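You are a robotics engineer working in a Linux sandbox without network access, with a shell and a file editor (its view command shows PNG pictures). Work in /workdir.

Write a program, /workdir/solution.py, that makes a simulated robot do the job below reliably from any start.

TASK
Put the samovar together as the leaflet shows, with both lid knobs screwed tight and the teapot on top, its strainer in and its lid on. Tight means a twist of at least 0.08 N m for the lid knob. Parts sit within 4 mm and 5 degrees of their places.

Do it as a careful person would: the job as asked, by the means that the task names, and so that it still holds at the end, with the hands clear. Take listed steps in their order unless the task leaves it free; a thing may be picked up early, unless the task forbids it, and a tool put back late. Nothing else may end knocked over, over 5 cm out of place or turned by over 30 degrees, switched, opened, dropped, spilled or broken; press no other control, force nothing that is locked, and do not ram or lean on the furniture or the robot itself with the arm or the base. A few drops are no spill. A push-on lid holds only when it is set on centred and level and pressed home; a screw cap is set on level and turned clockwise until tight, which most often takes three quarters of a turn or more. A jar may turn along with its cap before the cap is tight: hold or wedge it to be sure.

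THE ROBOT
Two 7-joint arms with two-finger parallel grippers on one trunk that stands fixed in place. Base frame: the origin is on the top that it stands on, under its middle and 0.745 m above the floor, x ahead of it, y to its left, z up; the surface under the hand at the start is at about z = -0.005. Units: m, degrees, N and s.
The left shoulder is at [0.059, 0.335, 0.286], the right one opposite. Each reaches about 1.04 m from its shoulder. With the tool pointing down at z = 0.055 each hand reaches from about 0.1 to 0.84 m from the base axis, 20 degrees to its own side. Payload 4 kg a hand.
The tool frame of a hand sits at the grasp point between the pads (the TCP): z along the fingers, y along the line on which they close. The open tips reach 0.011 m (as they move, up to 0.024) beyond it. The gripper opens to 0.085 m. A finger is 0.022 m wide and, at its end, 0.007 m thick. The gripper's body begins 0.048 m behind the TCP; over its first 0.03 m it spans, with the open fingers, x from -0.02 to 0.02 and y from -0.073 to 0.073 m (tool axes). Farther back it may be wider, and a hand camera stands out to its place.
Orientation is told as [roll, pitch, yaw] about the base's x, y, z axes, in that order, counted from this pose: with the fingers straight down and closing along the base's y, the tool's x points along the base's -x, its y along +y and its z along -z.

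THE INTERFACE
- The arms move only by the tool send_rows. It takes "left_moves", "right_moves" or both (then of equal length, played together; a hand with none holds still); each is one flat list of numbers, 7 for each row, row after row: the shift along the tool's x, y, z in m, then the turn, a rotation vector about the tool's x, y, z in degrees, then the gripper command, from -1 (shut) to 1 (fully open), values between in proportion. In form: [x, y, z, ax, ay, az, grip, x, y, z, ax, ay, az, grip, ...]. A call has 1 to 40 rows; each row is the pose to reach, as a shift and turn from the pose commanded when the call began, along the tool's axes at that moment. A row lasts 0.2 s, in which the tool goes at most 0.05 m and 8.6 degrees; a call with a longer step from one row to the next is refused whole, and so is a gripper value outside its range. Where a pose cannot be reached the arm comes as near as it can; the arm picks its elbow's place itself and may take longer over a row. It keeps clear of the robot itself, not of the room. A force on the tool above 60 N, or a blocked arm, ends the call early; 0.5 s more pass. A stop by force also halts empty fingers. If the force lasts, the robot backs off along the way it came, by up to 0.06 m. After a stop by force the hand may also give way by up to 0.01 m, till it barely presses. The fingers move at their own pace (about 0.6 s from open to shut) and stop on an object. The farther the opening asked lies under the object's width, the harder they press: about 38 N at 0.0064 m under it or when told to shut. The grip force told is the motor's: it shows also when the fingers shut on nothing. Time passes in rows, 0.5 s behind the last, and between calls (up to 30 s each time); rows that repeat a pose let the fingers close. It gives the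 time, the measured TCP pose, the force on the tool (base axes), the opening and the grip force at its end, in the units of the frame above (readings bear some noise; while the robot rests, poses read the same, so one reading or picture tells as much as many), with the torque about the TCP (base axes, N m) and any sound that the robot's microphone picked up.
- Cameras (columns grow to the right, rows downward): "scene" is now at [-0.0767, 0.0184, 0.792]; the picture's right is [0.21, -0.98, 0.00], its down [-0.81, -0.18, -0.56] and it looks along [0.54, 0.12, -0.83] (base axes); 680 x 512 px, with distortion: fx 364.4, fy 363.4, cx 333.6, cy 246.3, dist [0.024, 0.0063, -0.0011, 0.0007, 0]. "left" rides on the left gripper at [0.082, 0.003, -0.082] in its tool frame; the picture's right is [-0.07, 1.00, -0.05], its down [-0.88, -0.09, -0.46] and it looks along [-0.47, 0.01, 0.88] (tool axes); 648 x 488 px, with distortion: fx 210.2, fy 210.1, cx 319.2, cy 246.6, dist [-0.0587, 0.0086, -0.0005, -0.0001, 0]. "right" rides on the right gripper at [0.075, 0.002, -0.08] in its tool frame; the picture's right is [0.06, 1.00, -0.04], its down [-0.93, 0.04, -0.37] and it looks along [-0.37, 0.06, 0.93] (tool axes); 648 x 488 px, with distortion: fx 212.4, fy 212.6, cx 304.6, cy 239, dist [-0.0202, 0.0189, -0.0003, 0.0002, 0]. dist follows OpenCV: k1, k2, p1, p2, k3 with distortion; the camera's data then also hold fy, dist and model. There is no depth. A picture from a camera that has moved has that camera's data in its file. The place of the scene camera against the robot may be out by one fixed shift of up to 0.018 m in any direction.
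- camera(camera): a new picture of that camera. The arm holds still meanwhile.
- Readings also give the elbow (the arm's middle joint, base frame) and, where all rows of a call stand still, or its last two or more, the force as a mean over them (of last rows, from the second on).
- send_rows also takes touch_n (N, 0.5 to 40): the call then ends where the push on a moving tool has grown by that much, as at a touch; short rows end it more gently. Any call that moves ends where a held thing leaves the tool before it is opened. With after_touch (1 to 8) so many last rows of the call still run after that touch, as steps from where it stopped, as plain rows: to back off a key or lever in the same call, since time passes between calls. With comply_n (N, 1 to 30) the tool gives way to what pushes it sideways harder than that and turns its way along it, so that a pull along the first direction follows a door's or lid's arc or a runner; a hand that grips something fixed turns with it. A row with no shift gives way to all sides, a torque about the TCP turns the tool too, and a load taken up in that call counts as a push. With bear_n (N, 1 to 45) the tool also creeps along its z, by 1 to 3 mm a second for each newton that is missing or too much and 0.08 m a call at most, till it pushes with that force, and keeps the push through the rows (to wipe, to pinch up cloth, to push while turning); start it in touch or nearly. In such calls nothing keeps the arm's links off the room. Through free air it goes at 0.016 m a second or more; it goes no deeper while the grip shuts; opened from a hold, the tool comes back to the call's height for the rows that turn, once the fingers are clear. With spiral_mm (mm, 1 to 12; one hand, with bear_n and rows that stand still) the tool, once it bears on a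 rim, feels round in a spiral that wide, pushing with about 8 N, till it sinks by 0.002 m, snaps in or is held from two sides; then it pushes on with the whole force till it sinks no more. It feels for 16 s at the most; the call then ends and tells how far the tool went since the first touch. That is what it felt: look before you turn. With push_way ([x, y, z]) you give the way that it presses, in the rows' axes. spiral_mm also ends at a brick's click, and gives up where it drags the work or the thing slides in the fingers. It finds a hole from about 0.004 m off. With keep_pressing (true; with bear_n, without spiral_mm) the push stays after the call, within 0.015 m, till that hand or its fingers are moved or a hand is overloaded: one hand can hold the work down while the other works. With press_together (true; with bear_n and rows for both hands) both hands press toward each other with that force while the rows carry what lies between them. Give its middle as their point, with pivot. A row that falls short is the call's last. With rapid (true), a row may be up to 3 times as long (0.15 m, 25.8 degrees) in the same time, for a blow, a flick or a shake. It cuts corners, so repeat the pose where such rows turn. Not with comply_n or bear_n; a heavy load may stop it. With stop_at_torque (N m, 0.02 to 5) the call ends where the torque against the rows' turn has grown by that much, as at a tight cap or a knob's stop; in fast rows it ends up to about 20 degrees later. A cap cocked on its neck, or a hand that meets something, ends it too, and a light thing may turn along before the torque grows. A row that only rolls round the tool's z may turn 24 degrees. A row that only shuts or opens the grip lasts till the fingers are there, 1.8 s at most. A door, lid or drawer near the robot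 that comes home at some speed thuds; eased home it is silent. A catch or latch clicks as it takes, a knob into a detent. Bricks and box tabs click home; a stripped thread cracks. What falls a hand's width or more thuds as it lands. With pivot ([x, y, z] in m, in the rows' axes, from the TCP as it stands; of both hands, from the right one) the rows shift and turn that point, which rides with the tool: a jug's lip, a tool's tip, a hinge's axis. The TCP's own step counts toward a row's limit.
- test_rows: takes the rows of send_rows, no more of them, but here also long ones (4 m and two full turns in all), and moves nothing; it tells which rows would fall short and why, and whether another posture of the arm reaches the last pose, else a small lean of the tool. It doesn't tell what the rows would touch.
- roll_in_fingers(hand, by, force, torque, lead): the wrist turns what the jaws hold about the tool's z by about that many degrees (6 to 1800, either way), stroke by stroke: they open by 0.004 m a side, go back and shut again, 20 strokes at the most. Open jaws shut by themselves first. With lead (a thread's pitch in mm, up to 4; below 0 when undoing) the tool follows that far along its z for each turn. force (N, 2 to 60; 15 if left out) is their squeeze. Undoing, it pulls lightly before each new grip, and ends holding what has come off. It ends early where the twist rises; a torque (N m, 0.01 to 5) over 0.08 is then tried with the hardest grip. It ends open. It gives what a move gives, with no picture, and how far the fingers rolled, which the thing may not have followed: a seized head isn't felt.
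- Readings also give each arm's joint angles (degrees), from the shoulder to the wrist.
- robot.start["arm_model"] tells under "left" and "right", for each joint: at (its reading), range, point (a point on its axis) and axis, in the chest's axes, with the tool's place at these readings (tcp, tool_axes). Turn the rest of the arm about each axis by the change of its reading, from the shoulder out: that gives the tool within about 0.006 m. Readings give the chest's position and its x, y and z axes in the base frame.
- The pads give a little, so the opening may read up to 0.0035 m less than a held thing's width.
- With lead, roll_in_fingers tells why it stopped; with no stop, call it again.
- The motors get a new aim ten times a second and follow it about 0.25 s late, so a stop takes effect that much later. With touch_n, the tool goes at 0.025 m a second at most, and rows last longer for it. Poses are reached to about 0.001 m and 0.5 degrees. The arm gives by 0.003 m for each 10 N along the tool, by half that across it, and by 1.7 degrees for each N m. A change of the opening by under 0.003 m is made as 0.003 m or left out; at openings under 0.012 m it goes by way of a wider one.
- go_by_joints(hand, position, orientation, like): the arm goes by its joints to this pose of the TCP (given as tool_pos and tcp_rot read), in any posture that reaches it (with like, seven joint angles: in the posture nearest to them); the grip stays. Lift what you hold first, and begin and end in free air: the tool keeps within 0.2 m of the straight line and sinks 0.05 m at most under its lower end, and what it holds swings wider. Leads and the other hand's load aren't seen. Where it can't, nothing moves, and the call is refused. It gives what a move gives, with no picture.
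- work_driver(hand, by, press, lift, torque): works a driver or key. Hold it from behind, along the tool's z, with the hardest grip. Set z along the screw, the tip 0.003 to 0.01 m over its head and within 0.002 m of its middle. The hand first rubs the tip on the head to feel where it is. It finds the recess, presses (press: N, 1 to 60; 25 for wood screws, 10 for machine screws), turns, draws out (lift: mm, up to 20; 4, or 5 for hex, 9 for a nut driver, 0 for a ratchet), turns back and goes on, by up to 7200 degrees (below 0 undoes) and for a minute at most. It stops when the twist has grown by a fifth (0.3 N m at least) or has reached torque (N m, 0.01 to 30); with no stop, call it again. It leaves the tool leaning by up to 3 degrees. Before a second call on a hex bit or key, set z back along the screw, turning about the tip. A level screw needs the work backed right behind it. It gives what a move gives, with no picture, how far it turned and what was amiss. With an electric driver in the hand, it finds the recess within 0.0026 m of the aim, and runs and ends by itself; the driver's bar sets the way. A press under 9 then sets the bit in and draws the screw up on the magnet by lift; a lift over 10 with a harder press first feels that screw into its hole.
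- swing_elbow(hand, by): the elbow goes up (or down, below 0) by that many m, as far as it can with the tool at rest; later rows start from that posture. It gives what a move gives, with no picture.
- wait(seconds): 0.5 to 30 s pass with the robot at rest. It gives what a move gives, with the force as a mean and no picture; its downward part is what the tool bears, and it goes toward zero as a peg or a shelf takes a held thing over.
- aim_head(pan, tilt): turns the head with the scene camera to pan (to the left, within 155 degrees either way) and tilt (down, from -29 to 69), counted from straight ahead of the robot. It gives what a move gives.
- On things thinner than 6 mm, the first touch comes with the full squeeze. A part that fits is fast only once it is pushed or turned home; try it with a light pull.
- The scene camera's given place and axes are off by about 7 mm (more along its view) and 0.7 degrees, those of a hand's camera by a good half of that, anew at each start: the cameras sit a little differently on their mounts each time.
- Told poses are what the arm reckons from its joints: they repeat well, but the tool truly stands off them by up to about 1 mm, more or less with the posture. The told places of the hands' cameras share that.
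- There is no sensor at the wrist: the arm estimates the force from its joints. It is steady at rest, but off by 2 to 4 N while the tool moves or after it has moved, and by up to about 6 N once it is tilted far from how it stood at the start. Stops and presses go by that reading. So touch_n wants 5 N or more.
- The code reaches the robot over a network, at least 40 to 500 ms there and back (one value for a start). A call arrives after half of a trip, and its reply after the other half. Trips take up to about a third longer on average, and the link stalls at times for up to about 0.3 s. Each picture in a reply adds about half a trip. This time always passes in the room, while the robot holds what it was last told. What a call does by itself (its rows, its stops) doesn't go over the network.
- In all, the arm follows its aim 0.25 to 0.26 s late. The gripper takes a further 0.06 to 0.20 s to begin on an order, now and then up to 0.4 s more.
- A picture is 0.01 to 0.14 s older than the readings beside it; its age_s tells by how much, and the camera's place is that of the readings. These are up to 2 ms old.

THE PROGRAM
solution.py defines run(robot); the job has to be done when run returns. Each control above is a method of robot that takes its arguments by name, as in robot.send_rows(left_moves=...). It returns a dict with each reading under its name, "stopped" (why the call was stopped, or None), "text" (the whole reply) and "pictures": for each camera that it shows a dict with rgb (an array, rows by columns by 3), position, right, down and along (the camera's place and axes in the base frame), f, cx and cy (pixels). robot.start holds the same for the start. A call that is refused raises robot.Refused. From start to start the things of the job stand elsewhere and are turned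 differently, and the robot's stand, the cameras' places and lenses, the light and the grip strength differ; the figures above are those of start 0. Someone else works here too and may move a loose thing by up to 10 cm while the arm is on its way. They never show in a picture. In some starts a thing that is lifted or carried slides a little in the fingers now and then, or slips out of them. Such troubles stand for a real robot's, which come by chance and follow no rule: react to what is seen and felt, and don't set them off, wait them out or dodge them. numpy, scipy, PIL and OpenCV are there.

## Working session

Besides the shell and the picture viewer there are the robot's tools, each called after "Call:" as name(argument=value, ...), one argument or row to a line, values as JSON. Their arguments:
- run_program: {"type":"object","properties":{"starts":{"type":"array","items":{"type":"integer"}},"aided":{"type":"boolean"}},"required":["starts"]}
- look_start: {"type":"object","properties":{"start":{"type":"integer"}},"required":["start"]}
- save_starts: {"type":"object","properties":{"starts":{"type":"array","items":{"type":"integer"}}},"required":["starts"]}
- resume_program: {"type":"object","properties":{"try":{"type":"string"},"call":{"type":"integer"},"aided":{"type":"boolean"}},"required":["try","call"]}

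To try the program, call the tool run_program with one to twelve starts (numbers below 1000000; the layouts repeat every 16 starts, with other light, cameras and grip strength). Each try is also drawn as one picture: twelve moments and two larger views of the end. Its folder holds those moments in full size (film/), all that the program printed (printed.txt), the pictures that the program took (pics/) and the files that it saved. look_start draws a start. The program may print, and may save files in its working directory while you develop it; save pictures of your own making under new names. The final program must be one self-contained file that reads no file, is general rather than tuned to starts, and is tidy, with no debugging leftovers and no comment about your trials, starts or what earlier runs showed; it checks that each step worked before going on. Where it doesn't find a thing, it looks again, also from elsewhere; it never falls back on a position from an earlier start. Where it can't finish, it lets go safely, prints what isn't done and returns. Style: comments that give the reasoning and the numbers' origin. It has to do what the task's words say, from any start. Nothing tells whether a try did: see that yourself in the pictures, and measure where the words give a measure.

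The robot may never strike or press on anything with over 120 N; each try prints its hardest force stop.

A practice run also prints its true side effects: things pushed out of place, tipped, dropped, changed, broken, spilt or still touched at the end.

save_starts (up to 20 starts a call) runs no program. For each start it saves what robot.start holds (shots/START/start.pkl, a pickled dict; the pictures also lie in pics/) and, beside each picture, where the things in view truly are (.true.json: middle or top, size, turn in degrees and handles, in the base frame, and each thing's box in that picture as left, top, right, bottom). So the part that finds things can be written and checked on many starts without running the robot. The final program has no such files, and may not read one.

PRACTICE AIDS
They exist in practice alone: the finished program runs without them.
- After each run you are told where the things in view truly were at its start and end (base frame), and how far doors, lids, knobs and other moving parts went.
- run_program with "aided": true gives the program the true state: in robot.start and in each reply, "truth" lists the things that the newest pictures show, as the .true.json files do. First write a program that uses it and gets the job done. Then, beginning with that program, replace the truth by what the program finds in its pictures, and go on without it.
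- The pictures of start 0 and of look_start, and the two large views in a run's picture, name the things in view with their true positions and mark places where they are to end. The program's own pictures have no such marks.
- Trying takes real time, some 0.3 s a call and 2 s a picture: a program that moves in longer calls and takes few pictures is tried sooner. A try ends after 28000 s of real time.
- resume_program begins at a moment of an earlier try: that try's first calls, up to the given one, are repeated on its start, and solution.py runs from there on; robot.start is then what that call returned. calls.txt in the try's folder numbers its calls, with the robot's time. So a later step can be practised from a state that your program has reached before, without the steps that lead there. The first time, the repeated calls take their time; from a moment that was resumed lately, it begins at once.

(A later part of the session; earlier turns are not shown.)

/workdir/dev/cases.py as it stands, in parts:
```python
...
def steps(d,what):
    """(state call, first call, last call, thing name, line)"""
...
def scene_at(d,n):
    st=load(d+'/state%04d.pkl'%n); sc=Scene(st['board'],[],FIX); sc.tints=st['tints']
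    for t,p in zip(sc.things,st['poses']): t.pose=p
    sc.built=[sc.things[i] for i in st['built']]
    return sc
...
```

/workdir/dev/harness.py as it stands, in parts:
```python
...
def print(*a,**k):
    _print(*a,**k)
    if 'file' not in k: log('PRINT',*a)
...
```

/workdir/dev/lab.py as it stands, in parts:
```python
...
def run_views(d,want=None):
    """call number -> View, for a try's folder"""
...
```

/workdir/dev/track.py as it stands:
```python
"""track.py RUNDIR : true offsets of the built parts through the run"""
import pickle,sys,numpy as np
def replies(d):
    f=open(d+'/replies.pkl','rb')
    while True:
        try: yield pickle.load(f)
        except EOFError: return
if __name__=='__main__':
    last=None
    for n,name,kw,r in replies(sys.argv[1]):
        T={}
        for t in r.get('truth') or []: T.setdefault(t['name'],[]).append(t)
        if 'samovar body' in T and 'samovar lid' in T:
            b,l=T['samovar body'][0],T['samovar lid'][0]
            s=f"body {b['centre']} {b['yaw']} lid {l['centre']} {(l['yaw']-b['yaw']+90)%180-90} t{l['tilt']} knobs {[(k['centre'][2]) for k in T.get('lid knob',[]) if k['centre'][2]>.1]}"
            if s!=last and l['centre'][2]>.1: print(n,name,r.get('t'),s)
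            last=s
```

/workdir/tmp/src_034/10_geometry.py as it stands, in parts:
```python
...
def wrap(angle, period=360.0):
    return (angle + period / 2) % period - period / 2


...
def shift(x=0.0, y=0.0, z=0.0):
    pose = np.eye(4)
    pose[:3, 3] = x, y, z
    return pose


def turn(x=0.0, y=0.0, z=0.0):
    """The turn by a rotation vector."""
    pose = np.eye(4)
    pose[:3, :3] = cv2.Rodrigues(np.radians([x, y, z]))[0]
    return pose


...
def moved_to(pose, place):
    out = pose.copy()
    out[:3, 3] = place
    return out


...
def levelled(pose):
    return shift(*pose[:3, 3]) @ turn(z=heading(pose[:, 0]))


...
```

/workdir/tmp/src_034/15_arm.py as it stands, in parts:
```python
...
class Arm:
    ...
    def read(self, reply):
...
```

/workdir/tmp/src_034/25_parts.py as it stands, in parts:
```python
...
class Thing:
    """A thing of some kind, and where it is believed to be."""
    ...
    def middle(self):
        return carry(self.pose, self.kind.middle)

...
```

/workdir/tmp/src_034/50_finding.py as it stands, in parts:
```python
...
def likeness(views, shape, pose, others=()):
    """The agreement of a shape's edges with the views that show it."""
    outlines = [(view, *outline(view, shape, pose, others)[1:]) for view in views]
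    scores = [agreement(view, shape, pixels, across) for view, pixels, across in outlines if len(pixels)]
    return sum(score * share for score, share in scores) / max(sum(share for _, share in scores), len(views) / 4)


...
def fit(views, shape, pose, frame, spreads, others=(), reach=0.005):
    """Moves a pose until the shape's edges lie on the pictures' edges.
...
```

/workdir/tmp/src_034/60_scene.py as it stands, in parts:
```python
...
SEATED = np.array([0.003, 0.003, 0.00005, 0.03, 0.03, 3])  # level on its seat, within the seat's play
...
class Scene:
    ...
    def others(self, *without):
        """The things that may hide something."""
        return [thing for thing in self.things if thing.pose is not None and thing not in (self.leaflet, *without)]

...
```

View /workdir/tmp/a.png

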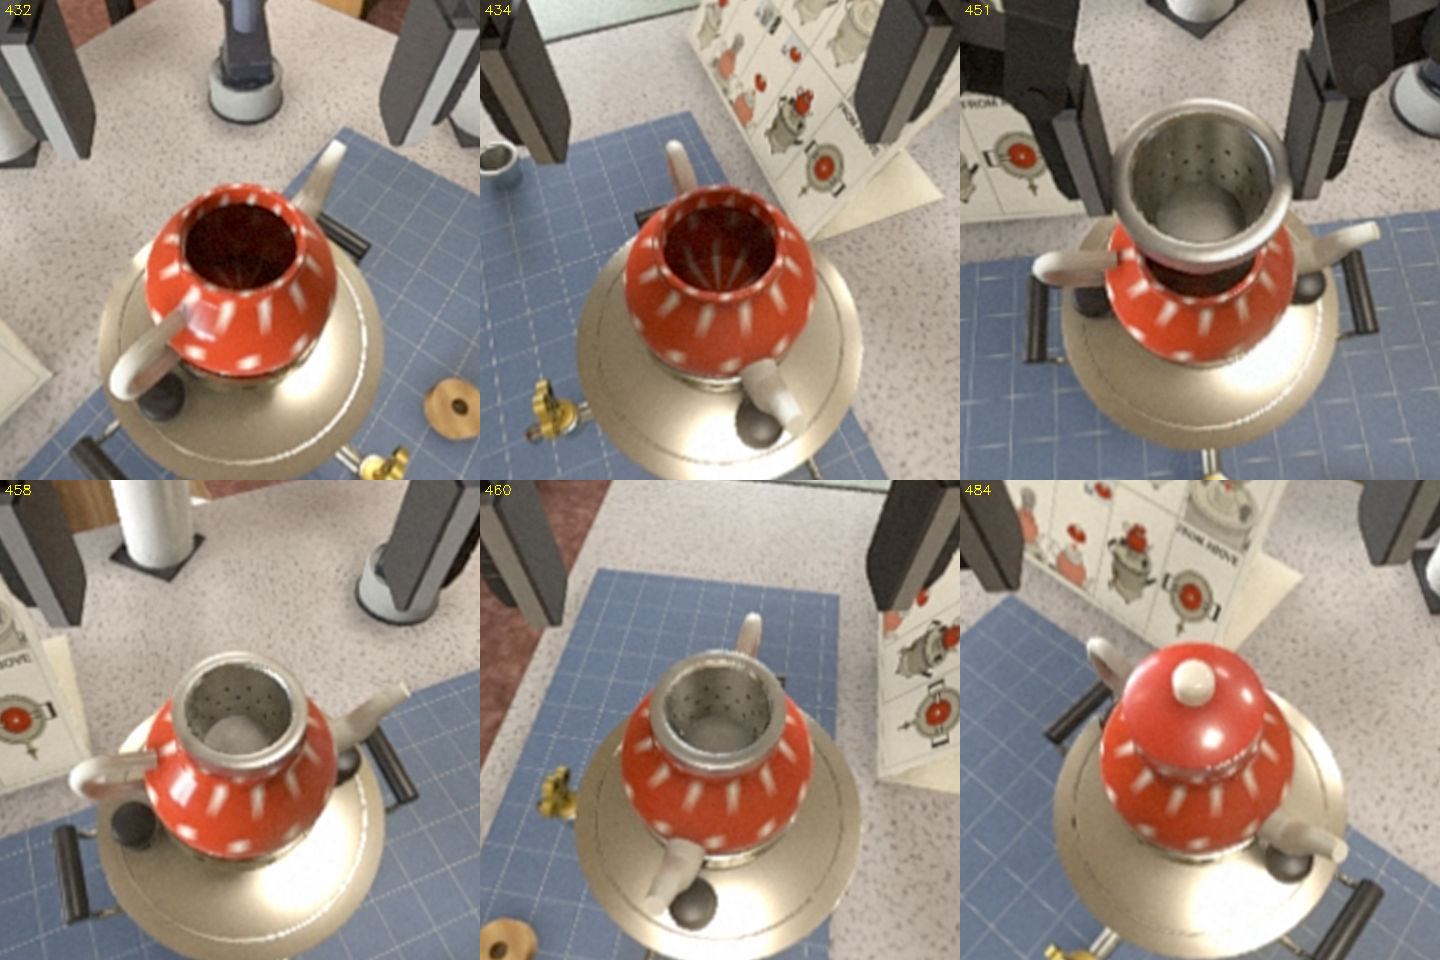

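```bash
cd /workdir && export OMP_NUM_THREADS=1 OPENBLAS_NUM_THREADS=1; cat > dev/potyaw.py <<'E'
exec(open('dev/lab.py').read()); exec(open('dev/cases.py').read())
out=[]
ds=sorted(glob.glob('runs/02[6-9]*/replies.pkl')+glob.glob('runs/03*/replies.pkl'))[int(sys.argv[1])::2]
for d in [os.path.dirname(f) for f in ds]:
    S=[s for s in steps(d,'inspect') if s[3] in('teapot','strainer','teapot lid') and 'TROUBLE' not in s[4]]
    if not S: continue
    RV=run_views(d,{n for s in S for n in range(s[1]+1,s[2]+1)})
    for st,a,b,name,line in S:
        try: sc=scene_at(d,st)
        except Exception: continue
        V=[RV[n] for n in range(a+1,b+1) if n in RV]; th=sc.teapot
        if not V or th.pose is None: continue
        oth=sc.others(th); P=moved_to(levelled(th.pose),(*th.middle[:2],sc.board[2,3]+0.197))
        P=fit(V,th.kind.shape,P,shift(*th.middle),SEATED,oth,0.004)
        t0=time.process_time(); ys=np.arange(0,360,1.25)
        c=np.array([likeness(V,th.kind.marks,P@turn(z=y),oth+[Thing(th.kind,P@turn(z=y))]) for y in ys])
        far=np.abs(wrap(ys))>4; k=np.argmax(np.where(far,c,-1))
        print(d[5:],name.ljust(10),'peak %.2f  +-1.25: %.2f %.2f  +-2.5: %.2f %.2f  +-5: %.2f %.2f  other %.2f at %.0f'%(c[0],c[1],c[-1],c[2],c[-2],c[4],c[-4],c[k],ys[k]),'%.1fs'%(time.process_time()-t0),flush=True)
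E
(timeout 560 python3 dev/potyaw.py 0 > tmp/py0.txt 2>&1 &  timeout 560 python3 dev/potyaw.py 1 > tmp/py1.txt 2>&1; wait); cat tmp/py0.txt tmp/py1.txt | sort | cut -c1-130 | awk 'NR%2==0' ; grep -h -A0 "level crown" runs/03[1-5]*/log.txt | grep -o "err\[.*" | sed 's/tilt.*like//' | tail -40 | tr '\n' ';'
```

```text
026_start256 strainer   peak 0.49  +-1.25: 0.40 0.42  +-2.5: 0.18 0.24  +-5: 0.01 0.03  other 0.23 at 188 0.8s
026_start256 teapot lid peak 0.47  +-1.25: 0.42 0.41  +-2.5: 0.22 0.24  +-5: 0.03 0.06  other 0.18 at 180 0.9s
026_start258 teapot     peak 0.50  +-1.25: 0.35 0.40  +-2.5: 0.11 0.13  +-5: 0.07 0.04  other 0.21 at 179 0.9s
026_start260 strainer   peak 0.45  +-1.25: 0.34 0.32  +-2.5: 0.12 0.14  +-5: -0.02 0.07  other 0.12 at 9 0.9s
026_start260 teapot     peak 0.51  +-1.25: 0.36 0.36  +-2.5: 0.06 0.05  +-5: 0.03 -0.01  other 0.22 at 179 0.9s
026_start262 strainer   peak 0.32  +-1.25: 0.21 0.29  +-2.5: 0.10 0.15  +-5: 0.03 0.03  other 0.12 at 186 0.9s
026_start262 teapot lid peak 0.34  +-1.25: 0.23 0.30  +-2.5: 0.09 0.16  +-5: 0.05 -0.01  other 0.10 at 186 0.9s
026_start263 strainer   peak 0.60  +-1.25: 0.54 0.52  +-2.5: 0.29 0.30  +-5: 0.14 0.05  other 0.25 at 180 0.9s
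026_start263 teapot lid peak 0.47  +-1.25: 0.42 0.40  +-2.5: 0.27 0.24  +-5: 0.09 0.08  other 0.19 at 171 0.9s
026_start264 teapot     peak 0.44  +-1.25: 0.37 0.41  +-2.5: 0.22 0.29  +-5: 0.03 0.07  other 0.12 at 350 0.8s
026_start266 strainer   peak 0.37  +-1.25: 0.22 0.27  +-2.5: 0.06 0.05  +-5: 0.02 0.03  other 0.09 at 181 0.9s
026_start266 teapot     peak 0.48  +-1.25: 0.36 0.33  +-2.5: 0.05 0.11  +-5: 0.05 -0.03  other 0.21 at 180 0.9s
026_start267 strainer   peak 0.40  +-1.25: 0.24 0.30  +-2.5: 0.09 0.06  +-5: 0.05 -0.02  other 0.12 at 180 0.9s
026_start267 teapot     peak 0.39  +-1.25: 0.29 0.29  +-2.5: 0.07 0.10  +-5: 0.07 -0.05  other 0.22 at 180 0.8s
026_start270 strainer   peak 0.45  +-1.25: 0.37 0.40  +-2.5: 0.20 0.25  +-5: 0.02 0.12  other 0.18 at 180 0.9s
026_start270 teapot     peak 0.49  +-1.25: 0.34 0.33  +-2.5: 0.11 0.10  +-5: 0.05 0.03  other 0.18 at 351 0.9s
026_start270 teapot lid peak 0.50  +-1.25: 0.34 0.39  +-2.5: 0.03 0.17  +-5: 0.01 -0.00  other 0.18 at 180 0.9s
026_start271 teapot     peak 0.49  +-1.25: 0.31 0.31  +-2.5: 0.08 0.08  +-5: 0.05 -0.01  other 0.16 at 180 0.9s
027_start259 teapot     peak 0.42  +-1.25: 0.32 0.35  +-2.5: 0.09 0.18  +-5: 0.04 -0.01  other 0.20 at 180 0.9s
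027_start272 strainer   peak 0.43  +-1.25: 0.35 0.36  +-2.5: 0.18 0.19  +-5: 0.01 0.07  other 0.11 at 188 0.9s
027_start272 teapot lid peak 0.47  +-1.25: 0.40 0.40  +-2.5: 0.16 0.21  +-5: 0.03 0.02  other 0.21 at 180 0.9s
027_start273 teapot     peak 0.44  +-1.25: 0.37 0.32  +-2.5: 0.16 0.13  +-5: 0.02 0.05  other 0.15 at 351 0.9s
027_start274 strainer   peak 0.41  +-1.25: 0.28 0.29  +-2.5: 0.14 0.16  +-5: 0.04 0.09  other 0.10 at 181 0.9s
027_start274 teapot lid peak 0.46  +-1.25: 0.31 0.34  +-2.5: 0.02 0.10  +-5: 0.02 -0.01  other 0.19 at 188 0.9s
027_start276 teapot     peak 0.46  +-1.25: 0.40 0.34  +-2.5: 0.19 0.14  +-5: 0.01 0.08  other 0.16 at 181 0.8s
027_start277 strainer   peak 0.46  +-1.25: 0.42 0.38  +-2.5: 0.25 0.23  +-5: 0.05 0.01  other 0.13 at 181 0.9s
027_start277 teapot lid peak 0.46  +-1.25: 0.44 0.36  +-2.5: 0.29 0.20  +-5: 0.04 -0.04  other 0.15 at 181 0.9s
027_start279 teapot     peak 0.46  +-1.25: 0.37 0.32  +-2.5: 0.18 0.09  +-5: 0.06 0.07  other 0.20 at 351 0.8s
027_start280 strainer   peak 0.45  +-1.25: 0.36 0.38  +-2.5: 0.15 0.17  +-5: 0.00 0.08  other 0.16 at 181 0.9s
027_start280 teapot lid peak 0.54  +-1.25: 0.43 0.42  +-2.5: 0.17 0.19  +-5: 0.01 0.05  other 0.18 at 180 1.0s
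027_start281 teapot     peak 0.43  +-1.25: 0.36 0.29  +-2.5: 0.17 0.09  +-5: 0.04 0.08  other 0.12 at 181 0.9s
027_start283 strainer   peak 0.46  +-1.25: 0.31 0.30  +-2.5: 0.08 0.04  +-5: 0.04 -0.01  other 0.15 at 180 0.9s
027_start283 teapot lid peak 0.47  +-1.25: 0.31 0.34  +-2.5: 0.09 0.07  +-5: 0.03 -0.05  other 0.14 at 180 0.9s
027_start285 teapot     peak 0.47  +-1.25: 0.32 0.34  +-2.5: 0.05 0.07  +-5: -0.02 -0.04  other 0.18 at 180 0.9s
029_start287 strainer   peak 0.38  +-1.25: 0.29 0.29  +-2.5: 0.12 0.08  +-5: -0.03 -0.01  other 0.13 at 180 0.9s
029_start287 teapot lid peak 0.41  +-1.25: 0.32 0.31  +-2.5: 0.15 0.10  +-5: 0.02 -0.05  other 0.14 at 182 0.9s
031_start302 teapot     peak 0.44  +-1.25: 0.33 0.32  +-2.5: 0.16 0.11  +-5: 0.06 0.05  other 0.19 at 351 0.8s
031_start303 strainer   peak 0.45  +-1.25: 0.38 0.38  +-2.5: 0.16 0.21  +-5: 0.02 0.08  other 0.19 at 171 0.9s
031_start303 teapot lid peak 0.40  +-1.25: 0.31 0.33  +-2.5: 0.10 0.17  +-5: -0.01 0.03  other 0.11 at 179 0.9s
031_start304 teapot     peak 0.41  +-1.25: 0.34 0.33  +-2.5: 0.19 0.17  +-5: 0.04 0.02  other 0.08 at 185 0.9s
031_start304 teapot lid peak 0.48  +-1.25: 0.41 0.39  +-2.5: 0.19 0.24  +-5: 0.02 0.08  other 0.19 at 180 0.9s
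031_start307 teapot     peak 0.51  +-1.25: 0.41 0.38  +-2.5: 0.06 0.12  +-5: -0.01 -0.04  other 0.19 at 180 0.9s
031_start308 strainer   peak 0.40  +-1.25: 0.29 0.31  +-2.5: 0.14 0.12  +-5: 0.01 0.04  other 0.10 at 181 0.9s
031_start308 teapot lid peak 0.40  +-1.25: 0.31 0.30  +-2.5: 0.12 0.10  +-5: -0.04 0.02  other 0.09 at 188 0.9s
031_start312 teapot     peak 0.48  +-1.25: 0.39 0.41  +-2.5: 0.21 0.25  +-5: 0.06 0.06  other 0.18 at 180 0.9s
033_start312 strainer   peak 0.45  +-1.25: 0.38 0.40  +-2.5: 0.19 0.27  +-5: 0.06 0.14  other 0.17 at 349 0.9s
033_start312 teapot     peak 0.47  +-1.25: 0.37 0.40  +-2.5: 0.21 0.25  +-5: 0.08 0.07  other 0.19 at 180 0.9s
033_start321 strainer   peak 0.43  +-1.25: 0.33 0.36  +-2.5: 0.16 0.14  +-5: 0.04 -0.03  other 0.11 at 180 0.9s
033_start321 teapot lid peak 0.47  +-1.25: 0.39 0.39  +-2.5: 0.13 0.19  +-5: 0.03 0.01  other 0.20 at 188 0.9s
033_start325 teapot     peak 0.41  +-1.25: 0.34 0.29  +-2.5: 0.18 0.13  +-5: 0.10 0.02  other 0.20 at 351 0.9s
033_start326 strainer   peak 0.44  +-1.25: 0.34 0.37  +-2.5: 0.12 0.20  +-5: -0.03 0.05  other 0.09 at 181 0.9s
033_start326 teapot lid peak 0.40  +-1.25: 0.27 0.34  +-2.5: 0.09 0.15  +-5: -0.00 -0.03  other 0.09 at 179 0.9s
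033_start327 teapot     peak 0.49  +-1.25: 0.43 0.41  +-2.5: 0.26 0.24  +-5: 0.07 0.03  other 0.23 at 350 0.9s
033_start329 strainer   peak 0.52  +-1.25: 0.44 0.42  +-2.5: 0.23 0.14  +-5: -0.00 0.00  other 0.21 at 180 0.9s
033_start329 teapot lid peak 0.47  +-1.25: 0.39 0.38  +-2.5: 0.18 0.22  +-5: -0.06 0.05  other 0.12 at 181 0.9s
033_start330 teapot     peak 0.47  +-1.25: 0.40 0.30  +-2.5: 0.20 0.08  +-5: 0.06 0.10  other 0.18 at 352 0.9s
033_start331 strainer   peak 0.39  +-1.25: 0.29 0.32  +-2.5: 0.12 0.15  +-5: 0.06 0.04  other 0.11 at 180 0.9s
033_start331 teapot lid peak 0.37  +-1.25: 0.30 0.31  +-2.5: 0.16 0.16  +-5: 0.05 0.03  other 0.12 at 180 0.9s
035_start336 teapot     peak 0.49  +-1.25: 0.42 0.34  +-2.5: 0.20 0.12  +-5: 0.04 0.01  other 0.18 at 350 0.9s
err[-0.3 -0.2 -0.3]  0.73 ;err[-1.8 -0.1 -0.3]  0.68 ;err[-2.4  0.1 -0.3]  0.74 ;err[-1.6  1.  -0.3]  0.67 ;err[-1.4  0.8 -0.3]  0.70 ;err[ 0.1  0.1 -0.2]  0.78 ;err[-0.7 -0.5 -0.2]  0.75 ;err[-0.4 -0.4 -0.2]  0.76 ;err[-0.1 -0.6 -0.2]  0.78 ;err[-0.5  0.8 -0.2]  0.72 ;err[ 0.1  0.8 -0.3]  0.72 ;err[-0.7  0.8 -0.3]  0.70 ;err[-1.4  1.3 -0.3]  0.51 ;err[-0.6 -2.3 -0.3]  0.62 ;err[-0.6 -0.4 -0. ]  0.77 ;err[-0.5 -0.3  0. ]  0.63 ;err[-0.2 -2.3  0. ]  0.74 ;err[ 0.1 -2.2  0. ]  0.72 ;err[-0.2 -0.6 -0.2]  0.73 ;err[-1.3 -0.6 -0.2]  0.65 ;err[-1.7 -1.2 -0.2]  0.72 ;err[-4.7 -0.5 -0.2]  0.64 ;err[-3.8 -0.8 -0.2]  0.67 ;err[ 0.2  0.5 -0.2]  0.75 ;err[ 0.1  0.8 -0.3]  0.74 ;err[-0.4  0.5 -0.2]  0.76 ;err[-0.3  0.9 -0.2]  0.80 ;err[-0.   0.8 -0.2]  0.78 ;err[0.3 0.7 0.1]  0.76 ;err[-1.1  0.7  0.1]  0.70 ;err[-1.1  0.6  0.1]  0.73 ;err[-0.3  0.3  0.1]  0.82 ;err[-0.1  0.4  0.5]  0.76 ;err[-0.5  0.9  0.5]  0.69 ;err[-0.1 -0.2  0.5]  0.74 ;err[ 0.  -0.5  0.5]  0.74 ;err[ 0.1  0.3 -0.2]  0.73 ;err[-0.5  0.3 -0.2]  0.69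 ;err[-0.  -0.  -0.2]  0.69 ;err[-0.5  0.3 -0.2]  0.72 ;
```

```bash
cd /workdir && export OMP_NUM_THREADS=1 OPENBLAS_NUM_THREADS=1; cat > dev/lidyaw.py <<'E'
exec(open('dev/lab.py').read()); exec(open('dev/cases.py').read())
ds=sorted(glob.glob('runs/02[2-9]*/replies.pkl')+glob.glob('runs/03*/replies.pkl'))[int(sys.argv[1])::2]
for d in [os.path.dirname(f) for f in ds]:
    S=[s for s in steps(d,'inspect') if s[3]=='lid' and 'TROUBLE' not in s[4]][:1]
    if not S: continue
    RV=run_views(d,{n for s in S for n in range(s[1]+1,s[2]+1)})
    for st,a,b,name,line in S:
        try: sc=scene_at(d,b)
        except Exception: continue
        V=[RV[n] for n in range(a+1,b+1) if n in RV]; th=sc.lid
        if not V or th.pose is None: continue
        oth=sc.others(th); P=th.pose
        ys=np.arange(0,180,1.25)
        c=np.array([likeness(V,th.kind.marks,P@turn(z=y),oth+[Thing(th.kind,P@turn(z=y))]) for y in ys])
        far=np.abs(wrap(ys,180))>4; k=np.argmax(np.where(far,c,-1)); j=np.argmax(np.where(far,-1,c))
        print(d[5:],'here %.2f peak %.2f at %.1f other %.2f at %.0f'%(c[0],c[j],wrap(ys[j],180),c[k],ys[k]),flush=True)
E
(timeout 560 python3 dev/lidyaw.py 0 > tmp/py0.txt 2>&1 &  timeout 560 python3 dev/lidyaw.py 1 > tmp/py1.txt 2>&1; wait); cat tmp/py0.txt tmp/py1.txt | sort | cut -c1-130; cat dev/ed.py; cat src/15_arm.py
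```

```text
022_start208 here 0.23 peak 0.23 at 0.0 other 0.13 at 86
022_start210 here 0.22 peak 0.22 at 0.0 other 0.10 at 50
022_start211 here 0.26 peak 0.26 at 0.0 other 0.09 at 175
022_start212 here 0.42 peak 0.42 at 0.0 other 0.08 at 5
022_start213 here 0.29 peak 0.29 at 0.0 other 0.08 at 79
022_start214 here 0.33 peak 0.33 at 0.0 other 0.13 at 124
022_start217 here 0.27 peak 0.27 at 0.0 other 0.11 at 51
022_start218 here 0.28 peak 0.28 at 0.0 other 0.12 at 95
022_start221 here 0.31 peak 0.31 at 0.0 other 0.16 at 56
022_start222 here 0.24 peak 0.27 at 1.2 other 0.15 at 88
022_start223 here 0.26 peak 0.26 at 0.0 other 0.13 at 5
023_start224 here 0.26 peak 0.26 at 0.0 other 0.19 at 88
023_start225 here 0.26 peak 0.26 at 1.2 other 0.13 at 81
023_start226 here 0.33 peak 0.33 at 0.0 other 0.12 at 42
023_start228 here 0.39 peak 0.39 at 0.0 other 0.15 at 175
023_start229 here 0.39 peak 0.39 at 0.0 other 0.12 at 94
023_start230 here 0.22 peak 0.22 at 0.0 other 0.15 at 78
023_start231 here 0.39 peak 0.39 at 0.0 other 0.10 at 105
023_start232 here 0.35 peak 0.35 at 0.0 other 0.15 at 5
023_start235 here 0.34 peak 0.34 at 0.0 other 0.14 at 128
023_start236 here 0.22 peak 0.22 at 0.0 other 0.16 at 84
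023_start238 here 0.22 peak 0.22 at 1.2 other 0.16 at 129
023_start239 here 0.25 peak 0.25 at 0.0 other 0.16 at 61
024_start241 here 0.28 peak 0.28 at 0.0 other 0.12 at 86
024_start243 here 0.32 peak 0.32 at 0.0 other 0.11 at 60
024_start244 here 0.25 peak 0.25 at 0.0 other 0.10 at 50
024_start245 here 0.28 peak 0.28 at 0.0 other 0.16 at 129
024_start247 here 0.25 peak 0.25 at 0.0 other 0.04 at 69
024_start248 here 0.20 peak 0.20 at 0.0 other 0.09 at 101
024_start249 here 0.34 peak 0.34 at 0.0 other 0.12 at 5
024_start250 here 0.32 peak 0.32 at 0.0 other 0.17 at 95
024_start255 here 0.22 peak 0.22 at 0.0 other 0.14 at 61
026_start256 here 0.11 peak 0.13 at 1.2 other 0.09 at 30
026_start257 here 0.25 peak 0.25 at 0.0 other 0.15 at 118
026_start258 here 0.35 peak 0.35 at 0.0 other 0.08 at 35
026_start259 here 0.23 peak 0.23 at 0.0 other 0.13 at 60
026_start260 here 0.26 peak 0.26 at 0.0 other 0.10 at 5
026_start262 here 0.17 peak 0.17 at 0.0 other 0.09 at 126
026_start263 here 0.22 peak 0.22 at 0.0 other 0.12 at 106
026_start264 here 0.22 peak 0.23 at 1.2 other 0.13 at 5
026_start266 here 0.30 peak 0.30 at 0.0 other 0.11 at 59
026_start267 here 0.40 peak 0.40 at 0.0 other 0.09 at 5
026_start270 here 0.40 peak 0.40 at 0.0 other 0.06 at 5
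026_start271 here 0.41 peak 0.41 at 0.0 other 0.13 at 6
027_start259 here 0.25 peak 0.25 at 0.0 other 0.13 at 61
027_start272 here 0.25 peak 0.25 at 0.0 other 0.15 at 125
027_start273 here 0.19 peak 0.19 at 1.2 other 0.13 at 91
027_start274 here 0.37 peak 0.37 at 0.0 other 0.11 at 5
027_start276 here 0.32 peak 0.32 at 0.0 other 0.10 at 175
027_start277 here 0.19 peak 0.22 at 1.2 other 0.18 at 86
027_start279 here 0.17 peak 0.17 at 0.0 other 0.11 at 102
027_start280 here 0.22 peak 0.22 at 0.0 other 0.12 at 5
027_start281 here 0.30 peak 0.30 at 0.0 other 0.11 at 51
027_start283 here 0.30 peak 0.30 at 0.0 other 0.07 at 85
027_start285 here 0.33 peak 0.33 at 0.0 other 0.10 at 51
029_start287 here 0.22 peak 0.25 at 1.2 other 0.15 at 60
031_start302 here 0.26 peak 0.26 at 0.0 other 0.14 at 96
031_start303 here 0.26 peak 0.26 at 0.0 other 0.15 at 60
031_start304 here 0.19 peak 0.19 at 0.0 other 0.12 at 80
031_start307 here 0.31 peak 0.31 at 0.0 other 0.14 at 175
031_start308 here 0.24 peak 0.24 at 0.0 other 0.09 at 78
031_start312 here 0.31 peak 0.31 at 0.0 other 0.18 at 6
033_start312 here 0.19 peak 0.20 at 2.5 other 0.14 at 5
033_start321 here 0.20 peak 0.20 at 0.0 other 0.16 at 92
033_start325 here 0.11 peak 0.11 at 0.0 other 0.13 at 79
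033_start326 here 0.27 peak 0.27 at 0.0 other 0.16 at 126
033_start327 here 0.33 peak 0.33 at 0.0 other 0.11 at 112
033_start329 here 0.28 peak 0.28 at 0.0 other 0.11 at 52
033_start330 here 0.40 peak 0.40 at 0.0 other 0.16 at 95
033_start331 here 0.22 peak 0.22 at 0.0 other 0.16 at 94
035_start336 here 0.31 peak 0.31 at 0.0 other 0.17 at 84
class Ed:
    def __init__(s,p): s.p='/workdir/'+p; s.s=open(s.p).read()
    def rep(s,a,b):
        assert s.s.count(a)==1,(s.s.count(a),a); s.s=s.s.replace(a,b); open(s.p,'w').write(s.s)
    def span(s,a,b,new):
        i=s.s.index(a); j=s.s.index(b,i) if b else len(s.s); s.s=s.s[:i]+new+s.s[j:]; open(s.p,'w').write(s.s)
# --------------------------------------------------------------------------------------
# The arms
# --------------------------------------------------------------------------------------

OPEN = 0.085
LINK = 0.055  # the radius of the arm's long links
EYE = np.array([0.08, 0, -0.08])  # about where a hand's camera sits, in the tool frame
# The joints' working ranges: short of their stops, of a stretched elbow and of a straight wrist.
JOINTS_LOW = np.array([-125, -60, -90, 16, -125, 12, -165])
JOINTS_HIGH = np.array([125, 120, 90, 143, 125, 114, 165])


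def tip_reach(opening):
    """How far the finger tips stand beyond the TCP: 11 mm open, 24 mm shut, on a 57 mm link's arc."""
    return 0.024 - 0.0572 + math.sqrt(0.0572 ** 2 - (min(opening, OPEN) / 2 - 0.006) ** 2)


def finger_solids(opening):
    """Pads, finger backs and links, in the tool frame, as one hand's camera shows the other hand."""
    tip, y = tip_reach(opening), opening / 2
    solids = []
    for side in (-1, 1):
        solids += [box((-0.011, 0.011), (side * y, side * (y + 0.0075)), (tip - 0.038, tip)),
                   box((-0.009, 0.009), (side * (y + 0.007), side * (y + 0.014)), (tip - 0.038, tip - 0.007)),
                   box((-0.015, 0.015), (side * y, side * (y + 0.019)), (tip - 0.045, tip - 0.038)),
                   box((-0.02, 0.02), (side * y, side * (y + 0.032)), (tip - 0.058, tip - 0.046)),
                   box((-0.02, 0.02), (side * y / 2, side * min(y + 0.048, 0.073)), (tip - 0.075, tip - 0.058))]
    return solids + [box((-0.02, 0.02), (-0.07, 0.07), (-0.093, tip - 0.075))]


# The palm, the plug box behind it, the hand camera, the wrist's housing and the wrist.
HAND_SOLIDS = [box((-0.032, 0.032), (-0.04, 0.04), (-0.09, -0.058)),
               cylinder(0.04, -0.15, -0.09),
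               box((-0.054, -0.03), (-0.02, 0.02), (-0.122, -0.082)),
               box((0.064, 0.108), (-0.02, 0.02), (-0.12, -0.077)),
               box((0.04, 0.088), (-0.047, 0.047), (-0.175, -0.135)),
               cylinder(0.042, -0.35, -0.15)]


@functools.lru_cache(maxsize=None)
def hand_points(opening):
    return np.vstack([skin(finger_solids(opening), 0.011), skin(HAND_SOLIDS, 0.025)])


class Arm:
    """One arm: its reach, its readings and its moves."""

    def __init__(self, robot, name):
        self.robot, self.name = robot, name
        model = robot.start["arm_model"][name]
        points = np.array(model["point"])
        self.shoulder = np.array([*points[0, :2], points[1, 2]]) + robot.start["chest position"]
        self.upper = np.linalg.norm(points[3] - points[1])
        self.fore = np.linalg.norm(points[5] - points[3])
        self.hand = np.linalg.norm(points[5] - model["tcp"])
        # The two arms are mirror images: their rolling joints count the other way round.
        self.signs = np.array([-1, 1, 1, 1, 1, 1, 1] if name == "left" else [1, 1, -1, 1, -1, 1, -1])
        self.neighbour = []  # the room that the other arm takes while it waits
        self.asked = OPEN  # the opening last commanded
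        self.held = None  # the thing in the fingers,
        self.hold = None  # its pose in the tool frame,
        self.source = None  # the tool's way back to where they took it,
        self.width = None  # and its width, for as long as the fingers are round it
        self.read(robot.start)
        self.aim = self.pose  # the pose last commanded, from which rows are counted

    def read(self, reply):
        self.reply = reply
        self.pose = shift(*reply[self.name + "_tool_pos"])
        self.pose[:3, :3] = Rotation.from_euler("xyz", reply[self.name + "_tcp_rot"], degrees=True).as_matrix()
        self.pose = self.pose @ FINGERS_DOWN
        self.elbow = np.array(reply[self.name + "_elbow"])
        self.opening = reply[self.name + "_gripper_width"]
        self.joints = np.array(reply[self.name + "_joint angles"])
        return reply

    def posture(self, tool):
        """The joint angles for one pose or many, with the elbow straight up. A wrist out of reach is drawn in."""
        x, y, z = (tool[..., :3, 3] - self.hand * tool[..., :3, 2] - self.shoulder).T
        a, b = self.upper, self.fore
        least, most = (math.cos(math.radians(limit)) for limit in (JOINTS_HIGH[3] + 1, JOINTS_LOW[3] - 1))
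        bend = np.arccos(np.clip((x * x + y * y + z * z - a * a - b * b) / (2 * a * b), least, most))
        ahead, aside = a + b * np.cos(bend), b * np.sin(bend)
        pan = np.arctan2(y, x)
        lean = np.arccos(np.minimum(z / np.hypot(ahead, aside), 1)) - np.arctan2(aside, ahead)
        u, v, w = tool[..., :3, :3].T.swapaxes(0, 1)  # the tool's axes, turned back into the forearm's frame
        u, v = np.cos(pan) * u + np.sin(pan) * v, np.cos(pan) * v - np.sin(pan) * u
        u, w = np.cos(lean + bend) * u - np.sin(lean + bend) * w, np.cos(lean + bend) * w + np.sin(lean + bend) * u
        return np.degrees([pan, lean, 0 * pan, bend, np.arctan2(v[2], u[2]), np.arctan2(np.hypot(u[2], v[2]), w[2]),
                           np.arctan2(-w[1], w[0])]).T

    def pose_at(self, q):
        return (shift(*self.shoulder) @ turn(z=q[0]) @ turn(y=q[1]) @ shift(z=self.upper) @ turn(y=q[3])
                @ shift(z=self.fore) @ turn(z=q[4]) @ turn(y=q[5]) @ shift(z=self.hand) @ turn(z=q[6] + 180))

    def ease(self, tool):
        """Degrees left before the first joint leaves its working range (below 0: out of reach)."""
        q = self.posture(tool)
        return np.minimum(q - JOINTS_LOW, JOINTS_HIGH - q).min(-1)

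    def points(self, opening=None):
        """Points on the hand and on what it holds, in the tool frame."""
        points = hand_points(round(self.opening if opening is None else opening, 3))
        return points if self.held is None else np.vstack([points, carry(self.hold, self.held.kind.skin)])

    def links(self, tool):
        """The shoulder, the elbow and the wrist for a pose, with the elbow straight up."""
        pan, lean = self.posture(tool)[:2]
        elbow = self.shoulder + self.upper * (turn(z=pan) @ turn(y=lean))[:3, 2]
        return np.array([self.shoulder, elbow, carry(tool, -self.hand * UP)])

    def solids(self):
        """The room that the arm takes now. The robot refuses to bring the axes of two links within 0.13 m."""
        solids = placed(self.pose, HAND_SOLIDS + finger_solids(self.opening))
        for end in self.links(self.pose)[::2]:
            solids += placed(shift(*end) @ swing(UP, self.elbow - end),
                             [cylinder(0.14 - LINK, 0, math.dist(end, self.elbow) + 0.09)])
        return solids

    def gap(self, tool, points, solids):
        """How near the solids come to points on the hand, or to the arm from half way up its first link."""
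        shoulder, elbow, wrist = self.links(tool)
        axes = np.vstack([np.linspace((shoulder + elbow) / 2, elbow, 7), np.linspace(elbow, wrist, 9)])
        return min(solids.gap(carry(tool, points)), solids.gaps(axes).min() - LINK)

    def command(self, control, **arguments):
        """Calls a control that moves the arm by itself; later rows count from where it ended."""
        try:
            self.read(getattr(self.robot, control)(hand=self.name, **arguments))
        except self.robot.Refused as refusal:
            raise Trouble(f"{control} was refused: {refusal}") from refusal
        self.aim = self.pose
        return self.reply

    def play(self, poses, opening=None, **options):
        """Sends poses as rows. Returns why the arm was stopped, or None."""
        if opening is not None:
            self.asked = float(np.clip(opening, 0, OPEN))
        poses = list(poses)
        while poses:
            # A call takes 40 rows, and a rotation vector only names turns under half a circle.
            back, rows = inverse(self.aim), []
            while poses and len(rows) < 40 and (not rows or np.linalg.norm(rows[-1][3:6]) < 150):
                self.aim = poses.pop(0)
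                step = back @ self.aim
                rows.append([*step[:3, 3], *turn_of(step), 2 * self.asked / OPEN - 1])
            try:
                self.read(self.robot.send_rows(**{self.name + "_moves": np.ravel(rows).tolist()}, **options))
            except self.robot.Refused as refusal:
                self.aim = inverse(back)
                raise Trouble(f"a move was refused: {refusal}") from refusal
            if self.reply["stopped"] or distance(self.pose, self.aim) > 0.012:
                self.aim = self.pose
                return self.reply["stopped"] or "it fell short"
        return None

    def go(self, tool, step=0.03, opening=None, **options):
        """A straight move through free air."""
        stopped = self.play(between(self.aim, tool, step), opening, **options)
        if stopped:
            raise Trouble(f"the {self.name} arm stopped: {stopped}")

    def grip(self, opening):
        self.play([self.aim] * 2, opening)

    def route(self, goal, solids, points):
        """The lowest way up and across, and then down, that keeps clear of everything: by 25 mm if there is one.

        Across, the joints move evenly, so none meets its stop and an upright load stays upright.
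        Next to its ends the way may be as near to things as the ends are themselves.
        """
        def column(end, last_joint):
            postures = [self.posture(shift(z=z) @ end) for z in np.arange(0, max(0.5 - end[2, 3], 0.01), 0.03)]
            for q in postures:
                q[6] = last_joint + wrap(q[6] - last_joint)
            low, high = np.minimum(JOINTS_LOW, postures[0]), np.maximum(JOINTS_HIGH, postures[0])
            postures = np.clip(postures, low, high)
            return postures, [end] + [self.pose_at(q) for q in postures[1:]]

        def clear(poses, margin):
            return all(self.gap(tool, points, solids)
                       > min(margin, *(gap - 0.003 + 0.1 * distance(tool, end) for end, gap in ends))
                       for tool in poses)

        ends = [(end, self.gap(end, points, solids)) for end in (self.aim, goal)]
        over_start, rise = column(self.aim, self.joints[6] * self.signs[6])
        over_goal, fall = column(goal, self.posture(goal)[6])
        # A longer way passes above the tallest loose part, in case one has been moved unseen. It also keeps the
        # wrist above the shoulder: the elbow swivels down as the hand turns, and has to stay above the leaflet.
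        long = distance(self.aim, goal) > 0.1 or angle_apart(self.aim, goal) > 30
        price = [[k + 20 * (long and (carry(tool, points)[:, 2].min() < 0.09 or self.links(tool)[2, 2] < 0.35))
                  for k, tool in enumerate(poses)] for poses in (rise, fall)]
        # A detour pans the arm toward its own side while the hand turns, away from the other arm.
        for detour, margin in itertools.product((0, 25 * np.sign(self.shoulder[1])), (0.025, 0.012, 0.005)):
            heights = [range(len(list(itertools.takewhile(lambda tool: clear([tool], margin), poses))))
                       for poses in (rise, fall)]
            for i, j in sorted(itertools.product(*heights), key=lambda ij: price[0][ij[0]] + price[1][ij[1]]):
                change = np.abs(over_goal[j] - over_start[i])
                count = math.ceil(max(change[:4].max() / 1.2, change.max() / 2.5, 2 * abs(detour), 1))
                postures = np.linspace(over_start[i], over_goal[j], count + 1)
                postures[:, 0] += detour * np.sin(np.linspace(0, np.pi, count + 1))
                if all(clear(map(self.pose_at, postures[1:-1:stride]), margin) for stride in (7, 1)):  # coarsely first
                    return [*rise[1:i + 1], *map(self.pose_at, postures[1:-1]), fall[j]], fall[j::-1]
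        raise Trouble(f"the {self.name} arm has no free way to {np.round(goal[:3, 3], 2)}")

    def follow(self, way, opening):
        """Goes through poses in as few rows as their limits allow."""
        fine, rows = [self.aim], [self.aim]
        for tool in way:
            fine += between(fine[-1], tool, 0.006, 1.2)
        for tool, following in zip(fine[1:], fine[2:]):
            if distance(rows[-1], following) > 0.04 or angle_apart(rows[-1], following) > 8.4:
                rows.append(tool)
        stopped = self.play(rows[1:] + way[-1:], opening)
        if stopped:
            raise Trouble(f"the {self.name} arm stopped: {stopped}")
        # On long ways the robot's own aim strays by a few mm; its reading is off by up to 1 mm for friction.
        gap = inverse(self.aim) @ self.pose
        self.aim = self.aim @ nudge(0.6 * np.array([*gap[:3, 3], *turn_of(gap)]))

    def travel(self, goal, solids, opening=None):
        """Goes to a pose round whatever stands in the way."""
        if distance(self.pose_at(self.posture(goal)), goal) > 0.005:
            raise Trouble(f"the {self.name} arm does not reach {np.round(goal[:3, 3], 2)}")
        points = self.points() if opening is None else np.vstack([self.points(), self.points(opening)])
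        way, down = self.route(goal, solids, points)
        if self.links(goal)[1, 2] < 0.58:  # far out the elbow comes low, so it is first put up, as it was planned
            self.follow(way, opening)
            way = []
            if self.elbow[2] < self.links(self.aim)[1, 2] - 0.01:
                self.command("swing_elbow", by=0.2)
        self.follow(way + down, opening)
```

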